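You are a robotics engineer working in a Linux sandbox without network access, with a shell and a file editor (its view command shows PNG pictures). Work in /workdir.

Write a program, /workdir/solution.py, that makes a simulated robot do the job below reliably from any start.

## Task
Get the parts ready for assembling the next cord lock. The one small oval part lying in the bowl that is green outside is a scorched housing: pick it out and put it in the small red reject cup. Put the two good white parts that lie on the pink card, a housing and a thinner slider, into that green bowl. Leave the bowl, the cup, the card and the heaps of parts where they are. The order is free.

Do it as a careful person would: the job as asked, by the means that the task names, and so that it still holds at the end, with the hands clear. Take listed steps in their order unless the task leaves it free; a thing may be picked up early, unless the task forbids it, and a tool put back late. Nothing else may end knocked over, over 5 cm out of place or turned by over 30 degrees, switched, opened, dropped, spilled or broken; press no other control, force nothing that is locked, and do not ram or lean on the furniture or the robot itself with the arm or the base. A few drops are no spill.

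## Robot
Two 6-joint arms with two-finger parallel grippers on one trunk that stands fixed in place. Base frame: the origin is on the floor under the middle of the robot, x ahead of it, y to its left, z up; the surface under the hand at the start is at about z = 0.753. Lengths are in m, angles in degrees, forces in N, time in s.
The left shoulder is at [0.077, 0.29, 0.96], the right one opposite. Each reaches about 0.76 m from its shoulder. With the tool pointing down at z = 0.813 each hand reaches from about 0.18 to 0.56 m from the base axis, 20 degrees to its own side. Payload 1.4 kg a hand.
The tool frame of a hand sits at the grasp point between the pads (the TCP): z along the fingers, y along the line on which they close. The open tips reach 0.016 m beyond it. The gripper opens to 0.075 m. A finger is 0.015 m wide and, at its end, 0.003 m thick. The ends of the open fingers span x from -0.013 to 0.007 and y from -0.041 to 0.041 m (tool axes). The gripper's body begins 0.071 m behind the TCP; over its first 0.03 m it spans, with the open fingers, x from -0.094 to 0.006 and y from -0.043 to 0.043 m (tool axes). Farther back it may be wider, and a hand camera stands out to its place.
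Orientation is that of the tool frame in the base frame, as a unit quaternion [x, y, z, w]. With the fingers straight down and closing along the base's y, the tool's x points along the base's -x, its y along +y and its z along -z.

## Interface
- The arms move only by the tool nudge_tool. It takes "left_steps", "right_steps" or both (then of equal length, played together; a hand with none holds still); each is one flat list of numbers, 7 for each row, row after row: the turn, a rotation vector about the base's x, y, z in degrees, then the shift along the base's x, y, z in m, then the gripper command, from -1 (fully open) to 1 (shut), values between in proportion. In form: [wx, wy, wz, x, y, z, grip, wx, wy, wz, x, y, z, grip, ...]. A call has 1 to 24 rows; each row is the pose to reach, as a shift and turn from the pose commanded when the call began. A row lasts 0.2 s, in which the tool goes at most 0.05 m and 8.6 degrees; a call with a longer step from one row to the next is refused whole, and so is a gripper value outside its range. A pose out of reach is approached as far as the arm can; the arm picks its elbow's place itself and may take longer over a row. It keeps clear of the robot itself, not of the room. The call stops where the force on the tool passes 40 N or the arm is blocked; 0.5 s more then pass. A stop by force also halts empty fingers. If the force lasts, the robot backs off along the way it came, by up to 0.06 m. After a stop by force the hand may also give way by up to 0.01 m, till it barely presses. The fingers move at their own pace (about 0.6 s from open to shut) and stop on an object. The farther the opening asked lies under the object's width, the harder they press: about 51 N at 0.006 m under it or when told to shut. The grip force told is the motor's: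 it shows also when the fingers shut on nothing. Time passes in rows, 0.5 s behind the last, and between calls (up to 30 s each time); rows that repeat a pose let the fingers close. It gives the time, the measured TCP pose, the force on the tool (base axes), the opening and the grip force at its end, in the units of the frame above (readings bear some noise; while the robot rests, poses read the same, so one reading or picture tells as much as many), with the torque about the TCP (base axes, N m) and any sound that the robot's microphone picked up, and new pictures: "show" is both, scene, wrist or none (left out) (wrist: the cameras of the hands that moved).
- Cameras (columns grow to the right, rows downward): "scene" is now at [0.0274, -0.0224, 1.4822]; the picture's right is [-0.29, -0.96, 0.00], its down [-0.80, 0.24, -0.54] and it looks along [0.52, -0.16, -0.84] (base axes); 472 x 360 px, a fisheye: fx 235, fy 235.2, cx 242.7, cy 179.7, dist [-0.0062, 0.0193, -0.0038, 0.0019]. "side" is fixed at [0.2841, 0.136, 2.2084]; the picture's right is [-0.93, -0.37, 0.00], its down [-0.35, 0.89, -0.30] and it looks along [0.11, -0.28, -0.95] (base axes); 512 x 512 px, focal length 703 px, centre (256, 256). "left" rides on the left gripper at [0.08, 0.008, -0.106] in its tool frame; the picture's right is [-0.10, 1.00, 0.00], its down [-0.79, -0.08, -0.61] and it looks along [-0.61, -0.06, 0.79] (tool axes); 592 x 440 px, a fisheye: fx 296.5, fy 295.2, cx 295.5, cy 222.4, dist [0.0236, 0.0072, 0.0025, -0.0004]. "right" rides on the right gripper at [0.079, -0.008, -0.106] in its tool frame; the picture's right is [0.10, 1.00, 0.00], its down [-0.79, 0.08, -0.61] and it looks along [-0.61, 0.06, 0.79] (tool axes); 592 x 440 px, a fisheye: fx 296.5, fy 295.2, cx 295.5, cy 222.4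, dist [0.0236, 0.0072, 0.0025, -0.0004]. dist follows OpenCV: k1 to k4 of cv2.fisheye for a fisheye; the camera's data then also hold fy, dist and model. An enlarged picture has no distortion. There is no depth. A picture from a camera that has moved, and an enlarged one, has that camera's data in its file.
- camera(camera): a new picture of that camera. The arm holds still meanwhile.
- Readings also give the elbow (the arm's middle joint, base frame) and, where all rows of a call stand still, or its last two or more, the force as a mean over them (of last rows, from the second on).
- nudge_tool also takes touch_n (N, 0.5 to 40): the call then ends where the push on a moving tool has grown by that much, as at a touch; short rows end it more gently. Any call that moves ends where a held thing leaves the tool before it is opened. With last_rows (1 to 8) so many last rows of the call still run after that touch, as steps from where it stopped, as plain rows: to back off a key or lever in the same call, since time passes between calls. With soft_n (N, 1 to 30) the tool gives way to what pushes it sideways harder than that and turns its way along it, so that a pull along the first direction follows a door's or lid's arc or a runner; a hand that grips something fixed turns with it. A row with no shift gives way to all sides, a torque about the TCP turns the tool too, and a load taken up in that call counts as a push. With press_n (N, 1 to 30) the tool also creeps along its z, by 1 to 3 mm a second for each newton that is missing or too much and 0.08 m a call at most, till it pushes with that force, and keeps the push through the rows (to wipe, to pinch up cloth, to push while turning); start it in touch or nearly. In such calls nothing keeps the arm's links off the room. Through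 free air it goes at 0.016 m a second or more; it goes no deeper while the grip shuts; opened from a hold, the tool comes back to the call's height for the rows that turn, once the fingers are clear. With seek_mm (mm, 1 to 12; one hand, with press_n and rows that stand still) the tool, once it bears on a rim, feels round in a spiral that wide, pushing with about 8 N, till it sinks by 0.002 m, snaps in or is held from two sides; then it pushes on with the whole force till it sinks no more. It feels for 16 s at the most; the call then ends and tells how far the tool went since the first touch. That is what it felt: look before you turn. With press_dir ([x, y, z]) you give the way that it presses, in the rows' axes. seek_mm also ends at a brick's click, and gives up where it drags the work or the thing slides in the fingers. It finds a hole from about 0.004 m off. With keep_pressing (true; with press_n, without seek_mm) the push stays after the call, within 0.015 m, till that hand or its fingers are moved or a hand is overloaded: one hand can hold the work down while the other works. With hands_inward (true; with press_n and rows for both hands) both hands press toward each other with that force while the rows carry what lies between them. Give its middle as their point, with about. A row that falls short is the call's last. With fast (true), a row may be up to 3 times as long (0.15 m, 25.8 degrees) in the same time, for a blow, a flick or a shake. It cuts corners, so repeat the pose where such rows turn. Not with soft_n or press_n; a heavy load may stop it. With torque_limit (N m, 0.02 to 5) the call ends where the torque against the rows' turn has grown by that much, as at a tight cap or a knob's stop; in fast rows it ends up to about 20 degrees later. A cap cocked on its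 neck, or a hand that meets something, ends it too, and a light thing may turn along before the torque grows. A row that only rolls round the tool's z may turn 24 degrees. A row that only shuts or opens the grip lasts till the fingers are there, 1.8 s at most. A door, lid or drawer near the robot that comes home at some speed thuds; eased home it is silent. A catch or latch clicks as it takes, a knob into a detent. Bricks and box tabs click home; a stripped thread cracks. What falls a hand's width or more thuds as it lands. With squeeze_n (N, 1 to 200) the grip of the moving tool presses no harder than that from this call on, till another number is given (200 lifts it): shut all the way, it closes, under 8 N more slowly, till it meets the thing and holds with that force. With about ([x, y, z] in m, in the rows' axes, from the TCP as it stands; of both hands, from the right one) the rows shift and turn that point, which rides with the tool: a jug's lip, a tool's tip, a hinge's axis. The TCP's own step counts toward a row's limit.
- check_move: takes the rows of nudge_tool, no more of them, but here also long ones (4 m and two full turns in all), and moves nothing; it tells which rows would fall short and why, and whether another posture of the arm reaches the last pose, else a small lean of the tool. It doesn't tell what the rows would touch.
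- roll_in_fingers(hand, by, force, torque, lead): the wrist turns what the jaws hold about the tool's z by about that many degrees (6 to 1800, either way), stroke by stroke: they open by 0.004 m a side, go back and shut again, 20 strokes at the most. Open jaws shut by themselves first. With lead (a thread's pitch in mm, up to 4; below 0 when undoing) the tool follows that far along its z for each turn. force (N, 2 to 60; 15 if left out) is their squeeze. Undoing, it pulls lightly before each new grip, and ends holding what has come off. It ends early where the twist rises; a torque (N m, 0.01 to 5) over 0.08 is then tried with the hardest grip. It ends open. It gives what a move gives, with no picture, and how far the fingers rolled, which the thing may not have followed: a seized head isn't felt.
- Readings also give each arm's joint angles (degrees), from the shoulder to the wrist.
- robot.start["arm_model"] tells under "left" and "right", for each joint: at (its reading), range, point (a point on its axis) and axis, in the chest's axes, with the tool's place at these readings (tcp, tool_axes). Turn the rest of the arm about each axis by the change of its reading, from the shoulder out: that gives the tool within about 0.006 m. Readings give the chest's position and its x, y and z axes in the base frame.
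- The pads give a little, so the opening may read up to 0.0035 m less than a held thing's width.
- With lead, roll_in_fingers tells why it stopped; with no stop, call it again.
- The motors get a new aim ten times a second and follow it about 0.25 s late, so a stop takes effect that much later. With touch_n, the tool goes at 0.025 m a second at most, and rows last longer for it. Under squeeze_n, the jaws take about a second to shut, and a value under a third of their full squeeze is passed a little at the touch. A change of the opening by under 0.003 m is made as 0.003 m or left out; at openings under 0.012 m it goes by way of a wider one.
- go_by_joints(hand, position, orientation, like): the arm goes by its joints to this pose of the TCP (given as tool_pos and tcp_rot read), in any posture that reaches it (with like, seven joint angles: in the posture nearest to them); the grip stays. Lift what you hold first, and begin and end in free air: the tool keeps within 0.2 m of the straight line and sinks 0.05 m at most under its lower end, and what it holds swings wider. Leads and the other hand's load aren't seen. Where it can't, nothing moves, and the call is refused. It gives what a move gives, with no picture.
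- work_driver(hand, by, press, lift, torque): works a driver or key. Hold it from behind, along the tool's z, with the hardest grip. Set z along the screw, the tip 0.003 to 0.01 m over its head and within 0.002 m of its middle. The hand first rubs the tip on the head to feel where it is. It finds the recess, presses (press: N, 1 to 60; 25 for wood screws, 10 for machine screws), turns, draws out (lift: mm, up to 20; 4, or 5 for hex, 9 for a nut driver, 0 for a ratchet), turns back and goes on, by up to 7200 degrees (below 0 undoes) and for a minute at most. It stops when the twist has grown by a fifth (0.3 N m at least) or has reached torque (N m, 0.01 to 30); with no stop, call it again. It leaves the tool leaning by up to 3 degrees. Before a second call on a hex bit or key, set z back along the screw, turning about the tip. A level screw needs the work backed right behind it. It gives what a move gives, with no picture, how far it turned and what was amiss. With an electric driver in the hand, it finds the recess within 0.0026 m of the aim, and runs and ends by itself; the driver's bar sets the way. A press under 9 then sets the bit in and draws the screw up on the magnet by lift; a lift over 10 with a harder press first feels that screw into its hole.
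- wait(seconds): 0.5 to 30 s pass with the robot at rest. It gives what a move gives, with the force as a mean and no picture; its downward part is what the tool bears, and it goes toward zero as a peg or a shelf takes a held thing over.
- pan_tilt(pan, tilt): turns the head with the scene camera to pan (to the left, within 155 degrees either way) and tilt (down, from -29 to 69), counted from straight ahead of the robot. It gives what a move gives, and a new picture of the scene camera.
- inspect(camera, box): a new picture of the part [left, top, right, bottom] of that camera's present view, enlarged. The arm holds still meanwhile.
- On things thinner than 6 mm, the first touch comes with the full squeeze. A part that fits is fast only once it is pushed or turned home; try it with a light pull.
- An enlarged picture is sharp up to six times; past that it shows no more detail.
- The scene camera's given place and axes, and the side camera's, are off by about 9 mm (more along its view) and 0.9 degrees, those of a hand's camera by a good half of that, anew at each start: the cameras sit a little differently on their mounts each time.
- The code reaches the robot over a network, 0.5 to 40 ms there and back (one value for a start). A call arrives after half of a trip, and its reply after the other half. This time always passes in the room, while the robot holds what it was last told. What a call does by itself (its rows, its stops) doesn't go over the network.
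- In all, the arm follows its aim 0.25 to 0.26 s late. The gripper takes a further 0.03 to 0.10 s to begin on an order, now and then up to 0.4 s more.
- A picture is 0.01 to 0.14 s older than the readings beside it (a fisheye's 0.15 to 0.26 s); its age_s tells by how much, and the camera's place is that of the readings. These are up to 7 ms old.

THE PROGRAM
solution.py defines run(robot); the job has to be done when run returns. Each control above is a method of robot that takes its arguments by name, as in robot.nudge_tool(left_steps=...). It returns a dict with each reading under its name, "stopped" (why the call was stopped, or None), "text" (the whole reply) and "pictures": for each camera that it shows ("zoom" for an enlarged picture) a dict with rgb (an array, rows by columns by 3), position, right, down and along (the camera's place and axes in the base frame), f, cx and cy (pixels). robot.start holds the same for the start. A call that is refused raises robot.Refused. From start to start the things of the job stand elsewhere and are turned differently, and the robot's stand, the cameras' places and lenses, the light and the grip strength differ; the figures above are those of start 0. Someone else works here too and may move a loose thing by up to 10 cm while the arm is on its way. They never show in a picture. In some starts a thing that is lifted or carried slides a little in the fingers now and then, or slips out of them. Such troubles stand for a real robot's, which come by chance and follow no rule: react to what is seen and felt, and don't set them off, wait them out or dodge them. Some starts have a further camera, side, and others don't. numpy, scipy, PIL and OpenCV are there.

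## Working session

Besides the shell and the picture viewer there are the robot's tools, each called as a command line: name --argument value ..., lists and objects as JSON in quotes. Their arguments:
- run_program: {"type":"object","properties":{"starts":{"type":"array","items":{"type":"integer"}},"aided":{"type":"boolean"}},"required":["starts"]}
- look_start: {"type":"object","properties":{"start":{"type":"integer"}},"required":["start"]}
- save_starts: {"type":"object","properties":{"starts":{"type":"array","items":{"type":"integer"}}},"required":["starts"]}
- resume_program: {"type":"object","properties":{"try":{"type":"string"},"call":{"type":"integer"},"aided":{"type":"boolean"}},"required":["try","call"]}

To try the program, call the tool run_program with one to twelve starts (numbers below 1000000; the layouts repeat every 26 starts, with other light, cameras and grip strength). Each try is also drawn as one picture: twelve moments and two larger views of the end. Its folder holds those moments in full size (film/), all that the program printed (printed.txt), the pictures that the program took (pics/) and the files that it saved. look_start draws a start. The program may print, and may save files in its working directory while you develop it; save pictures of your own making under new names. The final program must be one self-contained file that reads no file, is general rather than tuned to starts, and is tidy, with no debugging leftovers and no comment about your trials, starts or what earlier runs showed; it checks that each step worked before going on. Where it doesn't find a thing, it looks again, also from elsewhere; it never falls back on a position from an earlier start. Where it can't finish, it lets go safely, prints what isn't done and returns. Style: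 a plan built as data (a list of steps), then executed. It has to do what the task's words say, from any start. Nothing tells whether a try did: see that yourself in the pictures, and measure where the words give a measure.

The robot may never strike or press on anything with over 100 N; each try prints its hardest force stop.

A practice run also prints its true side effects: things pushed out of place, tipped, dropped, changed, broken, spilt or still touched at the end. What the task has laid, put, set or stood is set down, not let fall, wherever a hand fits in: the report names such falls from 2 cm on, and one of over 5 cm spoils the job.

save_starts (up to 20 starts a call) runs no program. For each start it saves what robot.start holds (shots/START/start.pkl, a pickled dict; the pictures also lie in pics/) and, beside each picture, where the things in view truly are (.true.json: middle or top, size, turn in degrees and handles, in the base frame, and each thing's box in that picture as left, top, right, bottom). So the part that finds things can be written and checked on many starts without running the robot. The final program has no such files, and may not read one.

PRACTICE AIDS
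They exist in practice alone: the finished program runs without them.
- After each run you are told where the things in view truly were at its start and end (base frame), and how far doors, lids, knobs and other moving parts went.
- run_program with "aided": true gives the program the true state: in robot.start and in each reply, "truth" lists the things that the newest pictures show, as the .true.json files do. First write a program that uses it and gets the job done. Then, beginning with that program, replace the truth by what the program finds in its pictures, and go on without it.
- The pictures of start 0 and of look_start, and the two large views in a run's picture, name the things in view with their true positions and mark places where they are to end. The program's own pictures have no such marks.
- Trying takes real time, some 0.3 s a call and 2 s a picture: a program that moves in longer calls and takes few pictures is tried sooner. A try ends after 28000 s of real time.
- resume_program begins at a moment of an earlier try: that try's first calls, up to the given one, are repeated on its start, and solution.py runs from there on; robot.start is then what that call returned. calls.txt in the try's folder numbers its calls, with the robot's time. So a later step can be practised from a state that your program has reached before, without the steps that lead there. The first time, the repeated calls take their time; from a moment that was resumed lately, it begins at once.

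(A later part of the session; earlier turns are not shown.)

```bash
cd /workdir; mkdir -p dev; cat > dev/summ.py <<'E'
import json,glob,pickle,os
for s in sorted(map(int,os.listdir('shots'))):
    T={}
    for f in glob.glob(f'shots/{s}/pics/*.true.json'):
        for t in json.load(open(f))['things']:
            if t['name']=='cord lock housing' and (t['tilt']>5 and t['tilt']<175 or t['centre'][2]>0.757+0.05): continue
            T[(t['name'],tuple(t['centre']))]=t
    st=pickle.load(open(f'shots/{s}/start.pkl','rb'))
    print('START',s,st['left_tool_pos'],st['right_tool_pos'],st['head pan, tilt'],list(st['pictures']), st['chest position'])
    for k in sorted(T):
        t=T[k]
        print('   ',t['name'],t['centre'],t['size'],t['yaw'],t['tilt'],t['foot_top_z'])
E
python3 dev/summ.py | head -230
```

```text
START 0 [0.3052, 0.1362, 0.9943] [0.2856, -0.1718, 0.9942] [-16.9, 57.2] ['scene', 'right', 'left', 'side'] [0.0001, 0.0002, 0.96]
    cord lock housing [0.53, -0.06, 0.754] [0.026, 0.017, 0.006] 90.0 0 [0.751, 0.758]
    cord lock housing [0.742, -0.557, 0.76] [0.026, 0.017, 0.006] 6.0 179 [0.756, 0.763]
    cord lock housing [0.745, -0.606, 0.766] [0.026, 0.017, 0.006] -152.0 180 [0.763, 0.769]
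    cord lock slider [0.531, -0.1, 0.753] [0.023, 0.014, 0.004] 90.0 0 [0.751, 0.755]
    reject cup [0.309, -0.125, 0.768] [0.08, 0.078, 0.036] 66.0 0 [0.75, 0.786]
    scorched cord lock housing [0.43, 0.05, 0.761] [0.026, 0.017, 0.006] 90.0 0 [0.758, 0.764]
    weighing bowl [0.43, 0.05, 0.775] [0.125, 0.123, 0.05] 90.0 0 [0.75, 0.8]
START 1 [0.2622, 0.4589, 0.9935] [0.3038, -0.137, 0.995] [-37.0, 61.9] ['scene', 'right', 'left', 'side'] [0.0001, -0.0001, 0.9601]
    cord lock housing [0.53, -0.01, 0.754] [0.026, 0.017, 0.006] 90.0 0 [0.751, 0.758]
    cord lock housing [0.737, -0.545, 0.76] [0.026, 0.017, 0.006] -102.0 0 [0.756, 0.763]
    cord lock housing [0.745, -0.556, 0.766] [0.026, 0.017, 0.006] -152.0 180 [0.763, 0.769]
    cord lock slider [0.531, -0.05, 0.753] [0.023, 0.014, 0.004] 90.0 0 [0.751, 0.755]
    reject cup [0.397, -0.163, 0.768] [0.08, 0.078, 0.036] -167.0 0 [0.75, 0.786]
    scorched cord lock housing [0.43, 0.1, 0.761] [0.026, 0.017, 0.006] 90.0 0 [0.758, 0.764]
    weighing bowl [0.43, 0.1, 0.775] [0.125, 0.123, 0.05] 90.0 0 [0.75, 0.8]
START 2 [0.3107, 0.1257, 0.9943] [0.2819, -0.1774, 0.9938] [11.9, 64.2] ['scene', 'right', 'left', 'side'] [-0.0001, 0.0001, 0.9602]
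    cord lock housing [0.53, -0.06, 0.754] [0.026, 0.017, 0.006] 90.0 0 [0.751, 0.758]
    cord lock housing [0.737, -0.595, 0.76] [0.026, 0.017, 0.006] -102.0 0 [0.756, 0.763]
    cord lock housing [0.742, -0.557, 0.76] [0.026, 0.017, 0.006] 6.0 179 [0.756, 0.763]
    cord lock housing [0.745, -0.606, 0.766] [0.026, 0.017, 0.006] -152.0 180 [0.763, 0.769]
    cord lock slider [0.531, -0.1, 0.753] [0.023, 0.014, 0.004] 90.0 0 [0.751, 0.755]
    reject cup [0.333, -0.137, 0.768] [0.08, 0.078, 0.036] -126.0 0 [0.75, 0.786]
    scorched cord lock housing [0.43, 0.05, 0.761] [0.026, 0.017, 0.006] 90.0 0 [0.758, 0.764]
    weighing bowl [0.43, 0.05, 0.775] [0.125, 0.123, 0.05] 90.0 0 [0.75, 0.8]
START 3 [0.2795, 0.4378, 0.9925] [0.3011, -0.1515, 1.0204] [-10.1, 39.2] ['scene', 'right', 'left', 'side'] [0.0001, -0.0001, 0.9599]
    cord lock housing [0.53, -0.06, 0.754] [0.026, 0.017, 0.006] 90.0 0 [0.751, 0.758]
    cord lock housing [0.741, -0.557, 0.76] [0.026, 0.017, 0.006] 6.0 179 [0.756, 0.763]
    cord lock housing [0.744, -0.606, 0.766] [0.026, 0.017, 0.006] -152.0 180 [0.763, 0.769]
    cord lock slider [0.531, -0.1, 0.753] [0.023, 0.014, 0.004] 90.0 0 [0.751, 0.755]
    reject cup [0.425, -0.214, 0.768] [0.08, 0.078, 0.036] -155.0 0 [0.75, 0.786]
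    scorched cord lock housing [0.43, 0.05, 0.761] [0.026, 0.017, 0.006] 90.0 0 [0.758, 0.764]
    weighing bowl [0.43, 0.05, 0.775] [0.125, 0.123, 0.05] 90.0 0 [0.75, 0.8]
START 4 [0.2745, 0.4444, 0.9935] [0.2958, -0.1523, 0.9942] [19.0, 68.8] ['scene', 'right', 'left', 'side'] [-0.0, -0.0001, 0.96]
    cord lock housing [0.48, -0.06, 0.754] [0.026, 0.017, 0.006] 90.0 0 [0.751, 0.758]
    cord lock housing [0.692, -0.557, 0.76] [0.026, 0.017, 0.006] 6.0 179 [0.756, 0.763]
    cord lock housing [0.695, -0.606, 0.766] [0.026, 0.017, 0.006] -152.0 180 [0.763, 0.769]
    cord lock slider [0.481, -0.1, 0.753] [0.023, 0.014, 0.004] 90.0 0 [0.751, 0.755]
    reject cup [0.33, -0.107, 0.768] [0.08, 0.078, 0.036] -3.0 0 [0.75, 0.786]
    scorched cord lock housing [0.38, 0.05, 0.761] [0.026, 0.017, 0.006] 90.0 0 [0.758, 0.764]
    weighing bowl [0.38, 0.05, 0.775] [0.125, 0.123, 0.05] 90.0 0 [0.75, 0.8]
START 5 [0.257, 0.0876, 0.9944] [0.3025, -0.1499, 0.998] [-3.5, 68.8] ['scene', 'right', 'left', 'side'] [0.0001, -0.0001, 0.9601]
    cord lock housing [0.48, -0.01, 0.754] [0.026, 0.017, 0.006] 90.0 0 [0.751, 0.758]
    cord lock housing [0.692, -0.507, 0.76] [0.026, 0.017, 0.006] 6.0 179 [0.756, 0.763]
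    cord lock housing [0.695, -0.556, 0.766] [0.026, 0.017, 0.006] -152.0 180 [0.763, 0.769]
    cord lock slider [0.481, -0.05, 0.753] [0.023, 0.014, 0.004] 90.0 0 [0.751, 0.755]
    reject cup [0.31, -0.154, 0.768] [0.08, 0.078, 0.036] 54.0 0 [0.75, 0.786]
    scorched cord lock housing [0.38, 0.1, 0.761] [0.026, 0.017, 0.006] 90.0 0 [0.758, 0.764]
    weighing bowl [0.38, 0.1, 0.775] [0.125, 0.123, 0.05] 90.0 0 [0.75, 0.8]
START 6 [0.2621, 0.0779, 0.9944] [0.306, -0.2485, 0.994] [-29.0, 54.0] ['scene', 'right', 'left', 'side'] [-0.0001, -0.0, 0.9601]
    cord lock housing [0.48, -0.11, 0.754] [0.026, 0.017, 0.006] 90.0 0 [0.751, 0.758]
    cord lock housing [0.692, -0.607, 0.76] [0.026, 0.017, 0.006] 6.0 179 [0.756, 0.763]
    cord lock housing [0.695, -0.656, 0.766] [0.026, 0.017, 0.006] -152.0 180 [0.763, 0.769]
    cord lock slider [0.481, -0.15, 0.753] [0.023, 0.014, 0.004] 90.0 0 [0.751, 0.755]
    reject cup [0.376, -0.176, 0.768] [0.08, 0.078, 0.036] 123.0 0 [0.75, 0.786]
    scorched cord lock housing [0.38, 0.0, 0.761] [0.026, 0.017, 0.006] 90.0 0 [0.758, 0.764]
    weighing bowl [0.38, 0.0, 0.775] [0.125, 0.123, 0.05] 90.0 0 [0.75, 0.8]
START 7 [0.2863, 0.4263, 0.9933] [0.2909, -0.1624, 0.9939] [15.0, 68.8] ['scene', 'right', 'left', 'side'] [-0.0001, 0.0, 0.9601]
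    cord lock housing [0.58, -0.11, 0.754] [0.026, 0.017, 0.006] 90.0 0 [0.751, 0.758]
    cord lock housing [0.792, -0.607, 0.76] [0.026, 0.017, 0.006] 6.0 179 [0.756, 0.763]
    cord lock housing [0.795, -0.656, 0.766] [0.026, 0.017, 0.006] -152.0 180 [0.763, 0.769]
    cord lock housing [0.825, -0.658, 0.76] [0.026, 0.017, 0.006] -83.0 0 [0.756, 0.763]
    cord lock slider [0.581, -0.15, 0.753] [0.023, 0.014, 0.004] 90.0 0 [0.751, 0.755]
    reject cup [0.436, -0.176, 0.768] [0.08, 0.078, 0.036] -92.0 0 [0.75, 0.786]
    scorched cord lock housing [0.48, 0.0, 0.761] [0.026, 0.017, 0.006] 90.0 0 [0.758, 0.764]
    weighing bowl [0.48, 0.0, 0.775] [0.125, 0.123, 0.05] 90.0 0 [0.75, 0.8]
START 8 [0.2933, 0.4147, 0.9927] [0.3049, -0.2495, 0.9939] [8.7, 57.4] ['scene', 'right', 'left', 'side'] [-0.0002, -0.0, 0.9598]
    cord lock housing [0.53, -0.11, 0.754] [0.026, 0.017, 0.006] 90.0 0 [0.751, 0.758]
    cord lock housing [0.742, -0.607, 0.76] [0.026, 0.017, 0.006] 6.0 179 [0.756, 0.763]
    cord lock housing [0.745, -0.656, 0.766] [0.026, 0.017, 0.006] -152.0 180 [0.763, 0.769]
    cord lock slider [0.531, -0.15, 0.753] [0.023, 0.014, 0.004] 90.0 0 [0.751, 0.755]
    reject cup [0.467, -0.279, 0.768] [0.08, 0.078, 0.036] 28.0 0 [0.75, 0.786]
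    scorched cord lock housing [0.43, 0.0, 0.761] [0.026, 0.017, 0.006] 90.0 0 [0.758, 0.764]
    weighing bowl [0.43, 0.0, 0.775] [0.125, 0.123, 0.05] 90.0 0 [0.75, 0.8]
START 9 [0.3032, 0.1392, 0.9947] [0.3102, -0.1232, 0.9942] [-12.6, 47.7] ['scene', 'right', 'left', 'side'] [-0.0001, -0.0, 0.96]
    cord lock housing [0.48, -0.01, 0.754] [0.026, 0.017, 0.006] 90.0 0 [0.751, 0.758]
    cord lock housing [0.695, -0.556, 0.766] [0.026, 0.017, 0.006] -152.0 180 [0.763, 0.769]
    cord lock housing [0.725, -0.558, 0.76] [0.026, 0.017, 0.006] -83.0 0 [0.756, 0.763]
    cord lock slider [0.481, -0.05, 0.753] [0.023, 0.014, 0.004] 90.0 0 [0.751, 0.755]
    reject cup [0.265, -0.17, 0.768] [0.08, 0.078, 0.036] 101.0 0 [0.75, 0.786]
    scorched cord lock housing [0.38, 0.1, 0.761] [0.026, 0.017, 0.006] 90.0 0 [0.758, 0.764]
    weighing bowl [0.38, 0.1, 0.775] [0.125, 0.123, 0.05] 90.0 0 [0.75, 0.8]
START 10 [0.3, 0.1475, 0.994] [0.3006, -0.1418, 0.9943] [28.8, 68.8] ['scene', 'right', 'left', 'side'] [0.0, -0.0002, 0.9598]
    cord lock housing [0.53, -0.01, 0.754] [0.026, 0.017, 0.006] 90.0 0 [0.751, 0.758]
    cord lock housing [0.742, -0.507, 0.76] [0.026, 0.017, 0.006] 6.0 179 [0.756, 0.763]
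    cord lock housing [0.745, -0.556, 0.766] [0.026, 0.017, 0.006] -152.0 180 [0.763, 0.769]
    cord lock slider [0.531, -0.05, 0.753] [0.023, 0.014, 0.004] 90.0 0 [0.751, 0.755]
    reject cup [0.333, -0.08, 0.768] [0.08, 0.078, 0.036] 110.0 0 [0.75, 0.786]
    scorched cord lock housing [0.43, 0.1, 0.761] [0.026, 0.017, 0.006] 90.0 0 [0.758, 0.764]
    weighing bowl [0.43, 0.1, 0.775] [0.125, 0.123, 0.05] 90.0 0 [0.75, 0.8]
START 11 [0.2902, 0.1613, 1.025] [0.314, -0.1129, 0.9945] [-11.4, 44.5] ['scene', 'right', 'left', 'side'] [-0.0001, 0.0, 0.96]
    cord lock housing [0.63, 0.04, 0.754] [0.026, 0.017, 0.006] 90.0 0 [0.751, 0.758]
    cord lock housing [0.845, -0.506, 0.766] [0.026, 0.017, 0.006] -152.0 180 [0.763, 0.769]
    cord lock slider [0.631, 0.0, 0.753] [0.023, 0.014, 0.004] 90.0 0 [0.751, 0.755]
    reject cup [0.442, -0.133, 0.768] [0.08, 0.078, 0.036] 137.0 0 [0.75, 0.786]
    scorched cord lock housing [0.53, 0.15, 0.761] [0.026, 0.017, 0.006] 90.0 0 [0.758, 0.764]
    weighing bowl [0.53, 0.15, 0.775] [0.125, 0.123, 0.05] 90.0 0 [0.75, 0.8]
START 12 [0.3099, 0.122, 0.9952] [0.2875, -0.1694, 0.9942] [-22.5, 68.8] ['scene', 'right', 'left', 'side'] [0.0001, -0.0001, 0.96]
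    cord lock housing [0.53, -0.06, 0.754] [0.026, 0.017, 0.006] 90.0 0 [0.751, 0.758]
    cord lock housing [0.742, -0.557, 0.76] [0.026, 0.017, 0.006] 6.0 179 [0.756, 0.763]
    cord lock housing [0.745, -0.606, 0.766] [0.026, 0.017, 0.006] -152.0 180 [0.763, 0.769]
    cord lock slider [0.531, -0.1, 0.753] [0.023, 0.014, 0.004] 90.0 0 [0.751, 0.755]
    reject cup [0.355, -0.105, 0.768] [0.08, 0.078, 0.036] -107.0 0 [0.75, 0.786]
    scorched cord lock housing [0.43, 0.05, 0.761] [0.026, 0.017, 0.006] 90.0 0 [0.758, 0.764]
    weighing bowl [0.43, 0.05, 0.775] [0.125, 0.123, 0.05] 90.0 0 [0.75, 0.8]
START 13 [0.2954, 0.151, 0.9945] [0.3127, -0.1167, 0.9945] [30.2, 65.8] ['scene', 'right', 'left', 'side'] [0.0, -0.0001, 0.9601]
    cord lock housing [0.48, -0.01, 0.754] [0.026, 0.017, 0.006] 90.0 0 [0.751, 0.758]
    cord lock housing [0.692, -0.507, 0.76] [0.026, 0.017, 0.006] 6.0 179 [0.756, 0.763]
    cord lock housing [0.695, -0.556, 0.766] [0.026, 0.017, 0.006] -152.0 180 [0.763, 0.769]
    cord lock slider [0.481, -0.05, 0.753] [0.023, 0.014, 0.004] 90.0 0 [0.751, 0.755]
    reject cup [0.295, -0.07, 0.768] [0.08, 0.078, 0.036] 55.0 0 [0.75, 0.786]
    scorched cord lock housing [0.38, 0.1, 0.761] [0.026, 0.017, 0.006] 90.0 0 [0.758, 0.764]
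    weighing bowl [0.38, 0.1, 0.775] [0.125, 0.123, 0.05] 90.0 0 [0.75, 0.8]
START 14 [0.2918, 0.4171, 0.99] [0.2747, -0.1882, 1.0341] [21.6, 68.8] ['scene', 'right', 'left', 'side'] [-0.0, -0.0, 0.96]
    cord lock housing [0.53, -0.11, 0.754] [0.026, 0.017, 0.006] 90.0 0 [0.751, 0.758]
    cord lock housing [0.736, -0.645, 0.76] [0.026, 0.017, 0.006] -102.0 0 [0.756, 0.763]
    cord lock housing [0.744, -0.656, 0.766] [0.026, 0.017, 0.006] -152.0 180 [0.763, 0.769]
    cord lock slider [0.531, -0.15, 0.753] [0.023, 0.014, 0.004] 90.0 0 [0.751, 0.755]
    reject cup [0.362, -0.23, 0.768] [0.08, 0.078, 0.036] 9.0 0 [0.75, 0.786]
    scorched cord lock housing [0.43, 0.0, 0.761] [0.026, 0.017, 0.006] 90.0 0 [0.758, 0.764]
    weighing bowl [0.43, 0.0, 0.775] [0.125, 0.123, 0.05] 90.0 0 [0.75, 0.8]
START 15 [0.2738, 0.4457, 0.9925] [0.2994, -0.1494, 1.0287] [24.8, 61.2] ['scene', 'right', 'left', 'side'] [-0.0, -0.0, 0.9601]
    cord lock housing [0.53, -0.06, 0.754] [0.026, 0.017, 0.006] 90.0 0 [0.751, 0.758]
    cord lock housing [0.742, -0.557, 0.76] [0.026, 0.017, 0.006] 6.0 179 [0.756, 0.763]
    cord lock housing [0.745, -0.606, 0.766] [0.026, 0.017, 0.006] -152.0 180 [0.763, 0.769]
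    cord lock slider [0.531, -0.1, 0.753] [0.023, 0.014, 0.004] 90.0 0 [0.751, 0.755]
    reject cup [0.309, -0.111, 0.768] [0.08, 0.078, 0.036] 94.0 0 [0.75, 0.786]
    scorched cord lock housing [0.43, 0.05, 0.761] [0.026, 0.017, 0.006] 90.0 0 [0.758, 0.764]
    weighing bowl [0.43, 0.05, 0.775] [0.125, 0.123, 0.05] 90.0 0 [0.75, 0.8]
START 16 [0.3061, 0.1312, 1.0153] [0.2869, -0.1699, 0.994] [-2.4, 50.0] ['scene', 'right', 'left', 'side'] [0.0001, -0.0001, 0.9601]
    cord lock housing [0.53, -0.06, 0.754] [0.026, 0.017, 0.006] 90.0 0 [0.751, 0.758]
    cord lock housing [0.742, -0.557, 0.76] [0.026, 0.017, 0.006] 6.0 179 [0.756, 0.763]
    cord lock housing [0.745, -0.606, 0.766] [0.026, 0.017, 0.006] -152.0 180 [0.763, 0.769]
    cord lock slider [0.531, -0.1, 0.753] [0.023, 0.014, 0.004] 90.0 0 [0.751, 0.755]
    reject cup [0.414, -0.087, 0.768] [0.08, 0.078, 0.036] -38.0 0 [0.75, 0.786]
    scorched cord lock housing [0.43, 0.05, 0.761] [0.026, 0.017, 0.006] 90.0 0 [0.758, 0.764]
    weighing bowl [0.43, 0.05, 0.775] [0.125, 0.123, 0.05] 90.0 0 [0.75, 0.8]
START 17 [0.2748, 0.4446, 0.9913] [0.3024, -0.1384, 0.9941] [-21.9, 68.8] ['scene', 'right', 'left', 'side'] [0.0001, 0.0, 0.96]
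    cord lock housing [0.53, -0.06, 0.754] [0.026, 0.017, 0.006] 90.0 0 [0.751, 0.758]
    cord lock housing [0.742, -0.557, 0.76] [0.026, 0.017, 0.006] 6.0 179 [0.756, 0.763]
    cord lock housing [0.745, -0.606, 0.766] [0.026, 0.017, 0.006] -152.0 180 [0.763, 0.769]
    cord lock slider [0.531, -0.1, 0.753] [0.023, 0.014, 0.004] 90.0 0 [0.751, 0.755]
    reject cup [0.438, -0.142, 0.768] [0.08, 0.078, 0.036] -65.0 0 [0.75, 0.786]
    scorched cord lock housing [0.43, 0.05, 0.761] [0.026, 0.017, 0.006] 90.0 0 [0.758, 0.764]
    weighing bowl [0.43, 0.05, 0.775] [0.125, 0.123, 0.05] 90.0 0 [0.75, 0.8]
START 18 [0.272, 0.446, 0.9925] [0.2506, -0.1055, 1.0149] [20.2, 63.9] ['scene', 'right', 'left', 'side'] [0.0, 0.0, 0.9599]
    cord lock housing [0.53, -0.06, 0.754] [0.026, 0.017, 0.006] 90.0 0 [0.751, 0.758]
    cord lock housing [0.742, -0.557, 0.76] [0.026, 0.017, 0.006] 6.0 179 [0.756, 0.763]
    cord lock slider [0.531, -0.1, 0.753] [0.023, 0.014, 0.004] 90.0 0 [0.751, 0.755]
    reject cup [0.304, -0.1, 0.768] [0.08, 0.078, 0.036] -115.0 0 [0.75, 0.786]
    scorched cord lock housing [0.43, 0.05, 0.761] [0.026, 0.017, 0.006] 90.0 0 [0.758, 0.764]
    weighing bowl [0.43, 0.05, 0.775] [0.125, 0.123, 0.05] 90.0 0 [0.75, 0.8]
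START 19 [0.3049, 0.3022, 0.9943] [0.2926, -0.3868, 0.994] [-59.7, 68.8] ['scene', 'right', 'left', 'side'] [-0.0001, 0.0, 0.96]
    cord lock housing [0.098, -0.955, 0.766] [0.026, 0.017, 0.006] 163.0 180 [0.763, 0.769]
    cord lock housing [0.1, -0.942, 0.76] [0.026, 0.017, 0.006] -147.0 0 [0.756, 0.763]
    cord lock housing [0.13, -0.918, 0.76] [0.026, 0.017, 0.006] -39.0 179 [0.756, 0.763]
    cord lock housing [0.332, -0.417, 0.754] [0.026, 0.017, 0.006] 45.0 0 [0.751, 0.758]
    cord lock slider [0.305, -0.446, 0.753] [0.023, 0.014, 0.004] 45.0 0 [0.751, 0.755]
    reject cup [0.202, -0.214, 0.768] [0.08, 0.078, 0.036] -8.0 0 [0.75, 0.786]
    scorched cord lock housing [0.339, -0.269, 0.761] [0.026, 0.017, 0.006] 45.0 0 [0.758, 0.764]
    weighing bowl [0.339, -0.269, 0.775] [0.125, 0.123, 0.05] 45.0 0 [0.75, 0.8]
START 20 [0.3123, 0.1198, 0.9947] [0.332, -0.2115, 0.994] [-7.5, 68.8] ['scene', 'right', 'left', 'side'] [-0.0001, 0.0002, 0.9602]
    cord lock housing [0.58, -0.06, 0.754] [0.026, 0.017, 0.006] 90.0 0 [0.751, 0.758]
    cord lock housing [0.791, -0.557, 0.76] [0.026, 0.017, 0.006] 6.0 179 [0.756, 0.763]
    cord lock housing [0.794, -0.606, 0.766] [0.026, 0.017, 0.006] -152.0 180 [0.763, 0.769]
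    cord lock slider [0.581, -0.1, 0.753] [0.023, 0.014, 0.004] 90.0 0 [0.751, 0.755]
    reject cup [0.399, -0.175, 0.768] [0.08, 0.078, 0.036] 156.0 0 [0.75, 0.786]
    scorched cord lock housing [0.48, 0.05, 0.761] [0.026, 0.017, 0.006] 90.0 0 [0.758, 0.764]
    weighing bowl [0.48, 0.05, 0.775] [0.125, 0.123, 0.05] 90.0 0 [0.75, 0.8]
START 21 [0.252, 0.1018, 1.0255] [0.3137, -0.1143, 0.9945] [43.7, 68.8] ['scene', 'right', 'left', 'side'] [-0.0, 0.0, 0.96]
    cord lock housing [0.53, -0.01, 0.754] [0.026, 0.017, 0.006] 90.0 0 [0.751, 0.758]
    cord lock housing [0.742, -0.507, 0.76] [0.026, 0.017, 0.006] 6.0 179 [0.756, 0.763]
    cord lock housing [0.745, -0.556, 0.766] [0.026, 0.017, 0.006] -152.0 180 [0.763, 0.769]
    cord lock slider [0.531, -0.05, 0.753] [0.023, 0.014, 0.004] 90.0 0 [0.751, 0.755]
    reject cup [0.384, -0.036, 0.768] [0.08, 0.078, 0.036] 163.0 0 [0.75, 0.786]
    scorched cord lock housing [0.43, 0.1, 0.761] [0.026, 0.017, 0.006] 90.0 0 [0.758, 0.764]
    weighing bowl [0.43, 0.1, 0.775] [0.125, 0.123, 0.05] 90.0 0 [0.75, 0.8]
START 22 [0.2933, 0.1543, 0.9933] [0.308, -0.1318, 0.9945] [28.4, 68.8] ['scene', 'right', 'left', 'side'] [-0.0, -0.0001, 0.96]
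    cord lock housing [0.48, -0.01, 0.754] [0.026, 0.017, 0.006] 90.0 0 [0.751, 0.758]
    cord lock housing [0.692, -0.507, 0.76] [0.026, 0.017, 0.006] 6.0 179 [0.756, 0.763]
    cord lock housing [0.695, -0.556, 0.766] [0.026, 0.017, 0.006] -152.0 180 [0.763, 0.769]
    cord lock slider [0.481, -0.05, 0.753] [0.023, 0.014, 0.004] 90.0 0 [0.751, 0.755]
    reject cup [0.395, -0.189, 0.768] [0.08, 0.078, 0.036] 9.0 0 [0.75, 0.786]
    scorched cord lock housing [0.38, 0.1, 0.761] [0.026, 0.017, 0.006] 90.0 0 [0.758, 0.764]
    weighing bowl [0.38, 0.1, 0.775] [0.125, 0.123, 0.05] 90.0 0 [0.75, 0.8]
START 23 [0.3135, 0.116, 0.9947] [0.2465, -0.1148, 1.0271] [-36.5, 68.8] ['scene', 'right', 'left', 'side'] [0.0001, 0.0, 0.96]
    cord lock housing [0.53, -0.06, 0.754] [0.026, 0.017, 0.006] 90.0 0 [0.751, 0.758]
    cord lock housing [0.736, -0.595, 0.76] [0.026, 0.017, 0.006] -102.0 0 [0.756, 0.763]
    cord lock housing [0.744, -0.606, 0.766] [0.026, 0.017, 0.006] -152.0 180 [0.763, 0.769]
    cord lock slider [0.531, -0.1, 0.753] [0.023, 0.014, 0.004] 90.0 0 [0.751, 0.755]
    reject cup [0.289, -0.164, 0.768] [0.08, 0.078, 0.036] 17.0 0 [0.75, 0.786]
    scorched cord lock housing [0.43, 0.05, 0.761] [0.026, 0.017, 0.006] 90.0 0 [0.758, 0.764]
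    weighing bowl [0.43, 0.05, 0.775] [0.125, 0.123, 0.05] 90.0 0 [0.75, 0.8]
START 24 [0.2533, 0.0982, 1.0276] [0.3323, -0.2111, 0.9942] [21.7, 68.8] ['scene', 'right', 'left', 'side'] [-0.0, -0.0, 0.96]
    cord lock housing [0.53, -0.06, 0.754] [0.026, 0.017, 0.006] 90.0 0 [0.751, 0.758]
    cord lock housing [0.741, -0.557, 0.76] [0.026, 0.017, 0.006] 6.0 179 [0.756, 0.763]
    cord lock housing [0.744, -0.606, 0.766] [0.026, 0.017, 0.006] -152.0 180 [0.763, 0.769]
    cord lock slider [0.531, -0.1, 0.753] [0.023, 0.014, 0.004] 90.0 0 [0.751, 0.755]
    reject cup [0.377, -0.082, 0.768] [0.08, 0.078, 0.036] 22.0 0 [0.75, 0.786]
    scorched cord lock housing [0.43, 0.05, 0.761] [0.026, 0.017, 0.006] 90.0 0 [0.758, 0.764]
    weighing bowl [0.43, 0.05, 0.775] [0.125, 0.123, 0.05] 90.0 0 [0.75, 0.8]
START 25 [0.2719, 0.4478, 0.9942] [0.3069, -0.1393, 0.9982] [11.9, 44.1] ['scene', 'right', 'left', 'side'] [-0.0, -0.0, 0.96]
    cord lock housing [0.58, -0.06, 0.754] [0.026, 0.017, 0.006] 90.0 0 [0.751, 0.758]
    cord lock housing [0.792, -0.557, 0.76] [0.026, 0.017, 0.006] 6.0 179 [0.756, 0.763]
    cord lock housing [0.795, -0.606, 0.766] [0.026, 0.017, 0.006] -152.0 180 [0.763, 0.769]
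    cord lock slider [0.581, -0.1, 0.753] [0.023, 0.014, 0.004] 90.0 0 [0.751, 0.755]
    reject cup [0.385, -0.108, 0.768] [0.08, 0.078, 0.036] -142.0 0 [0.75, 0.786]
    scorched cord lock housing [0.48, 0.05, 0.761] [0.026, 0.017, 0.006] 90.0 0 [0.758, 0.764]
    weighing bowl [0.48, 0.05, 0.775] [0.125, 0.123, 0.05] 90.0 0 [0.75, 0.8]
START 26 [0.3091, 0.1289, 0.9943] [0.3067, -0.1276, 0.9943] [-4.5, 65.8] ['scene', 'right', 'left', 'side'] [-0.0001, 0.0002, 0.9599]
    cord lock housing [0.53, -0.06, 0.754] [0.026, 0.017, 0.006] 90.0 0 [0.751, 0.758]
    cord lock housing [0.742, -0.557, 0.76] [0.026, 0.017, 0.006] 6.0 179 [0.756, 0.763]
    cord lock housing [0.745, -0.606, 0.766] [0.026, 0.017, 0.006] -152.0 180 [0.763, 0.769]
    cord lock slider [0.531, -0.1, 0.753] [0.023, 0.014, 0.004] 90.0 0 [0.751, 0.755]
    reject cup [0.309, -0.125, 0.768] [0.08, 0.078, 0.036] 66.0 0 [0.75, 0.786]
    scorched cord lock housing [0.43, 0.05, 0.761] [0.026, 0.017, 0.006] 90.0 0 [0.758, 0.764]
    weighing bowl [0.43, 0.05, 0.775] [0.125, 0.123, 0.05] 90.0 0 [0.75, 0.8]
START 27 [0.2975, 0.1494, 0.9949] [0.2603, -0.0873, 0.9944] [4.4, 68.8] ['scene', 'right', 'left', 'side'] [0.0, 0.0, 0.9599]
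    cord lock housing [0.53, -0.01, 0.754] [0.026, 0.017, 0.006] 90.0 0 [0.751, 0.758]
    cord lock housing [0.742, -0.507, 0.76] [0.026, 0.017, 0.006] 6.0 179 [0.756, 0.763]
    cord lock housing [0.745, -0.556, 0.766] [0.026, 0.017, 0.006] -152.0 180 [0.763, 0.769]
    cord lock slider [0.531, -0.05, 0.753] [0.023, 0.014, 0.004] 90.0 0 [0.751, 0.755]
    reject cup [0.397, -0.163, 0.768] [0.08, 0.078, 0.036] -167.0 0 [0.75, 0.786]
    scorched cord lock housing [0.43, 0.1, 0.761] [0.026, 0.017, 0.006] 90.0 0 [0.758, 0.764]
    weighing bowl [0.43, 0.1, 0.775] [0.125, 0.123, 0.05] 90.0 0 [0.75, 0.8]
START 28 [0.2751, 0.4435, 1.0157] [0.3265, -0.219, 0.9941] [-28.8, 68.8] ['scene', 'right', 'left', 'side'] [0.0001, 0.0, 0.9601]
    cord lock housing [0.53, -0.06, 0.754] [0.026, 0.017, 0.006] 90.0 0 [0.751, 0.758]
    cord lock housing [0.741, -0.557, 0.76] [0.026, 0.017, 0.006] 6.0 179 [0.756, 0.763]
    cord lock housing [0.744, -0.606, 0.766] [0.026, 0.017, 0.006] -152.0 180 [0.763, 0.769]
    cord lock slider [0.531, -0.1, 0.753] [0.023, 0.014, 0.004] 90.0 0 [0.751, 0.755]
```

```bash
cd /workdir; cat > dev/mont.py <<'E'
import sys,cv2,numpy as np
def mont(files,out,cols,scale=1.0,labels=None):
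    ims=[cv2.imread(f) if isinstance(f,str) else f for f in files]
    ims=[cv2.resize(i,None,fx=scale,fy=scale,interpolation=cv2.INTER_AREA if scale<1 else cv2.INTER_CUBIC) for i in ims]
    h=max(i.shape[0] for i in ims); w=max(i.shape[1] for i in ims)
    rows=(len(ims)+cols-1)//cols
    M=np.zeros((rows*h,cols*w,3),np.uint8)
    for k,i in enumerate(ims):
        r,c=divmod(k,cols); M[r*h:r*h+i.shape[0],c*w:c*w+i.shape[1]]=i
        if labels: cv2.putText(M,str(labels[k]),(c*w+3,r*h+16),0,0.55,(0,255,255),1,cv2.LINE_AA)
    cv2.imwrite(out,M)
if __name__=='__main__':
    out,cols,scale=sys.argv[1],int(sys.argv[2]),float(sys.argv[3])
    mont(sys.argv[4:],out,cols,scale,[ '/'.join(f.split('/')[-3::2]) for f in sys.argv[4:]])
E
python3 dev/mont.py dev/m1.png 4 1 $(for s in 1 2 3 4 5 6 7 8 9 11 19 21; do echo shots/$s/pics/000_scene.png; done)
python3 dev/mont.py dev/m2.png 3 1 $(for s in 1 2 3 4 11 19; do echo shots/$s/pics/000_right.png; done)
python3 dev/summ.py | grep START | tail -12
```

```text
START 28 [0.2751, 0.4435, 1.0157] [0.3265, -0.219, 0.9941] [-28.8, 68.8] ['scene', 'right', 'left', 'side'] [0.0001, 0.0, 0.9601]
START 29 [0.3156, 0.1134, 0.9945] [0.2892, -0.1648, 0.994] [-19.9, 46.3] ['scene', 'right', 'left', 'side'] [-0.0002, -0.0001, 0.9598]
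START 30 [0.2751, 0.4447, 0.9939] [0.3077, -0.1275, 0.9945] [-35.9, 67.6] ['scene', 'right', 'left', 'side'] [-0.0, 0.0001, 0.9599]
START 31 [0.2583, 0.0843, 0.9946] [0.3104, -0.1244, 0.9945] [-15.5, 42.4] ['scene', 'right', 'left', 'side'] [0.0001, 0.0001, 0.9601]
START 32 [0.2703, 0.032, 0.995] [0.3299, -0.2154, 0.9941] [-37.8, 68.8] ['scene', 'right', 'left', 'side'] [0.0001, 0.0001, 0.9601]
START 33 [0.2582, 0.0834, 0.9939] [0.2884, -0.1654, 0.9933] [13.3, 63.2] ['scene', 'right', 'left', 'side'] [0.0, -0.0001, 0.9601]
START 34 [0.2908, 0.4137, 0.993] [0.2764, -0.1872, 1.0222] [-27.3, 42.3] ['scene', 'right', 'left', 'side'] [0.0001, -0.0, 0.9601]
START 35 [0.2634, 0.4584, 0.9924] [0.2904, -0.1645, 0.994] [9.9, 49.1] ['scene', 'right', 'left', 'side'] [0.0001, -0.0, 0.9599]
START 36 [0.2586, 0.4683, 0.9922] [0.3105, -0.1194, 0.9944] [13.5, 68.8] ['scene', 'right', 'left', 'side'] [-0.0, -0.0001, 0.9601]
START 37 [0.3304, 0.2169, 0.9938] [0.2644, -0.0693, 0.9943] [30.5, 51.7] ['scene', 'right', 'left', 'side'] [0.0001, -0.0, 0.9601]
START 38 [0.3131, 0.1137, 0.9952] [0.2874, -0.1697, 0.9942] [21.1, 68.8] ['scene', 'right', 'left', 'side'] [0.0, -0.0001, 0.96]
START 39 [0.3074, 0.1256, 0.9946] [0.3112, -0.1173, 0.9942] [-34.9, 68.0] ['scene', 'right', 'left', 'side'] [0.0001, 0.0001, 0.96]
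```

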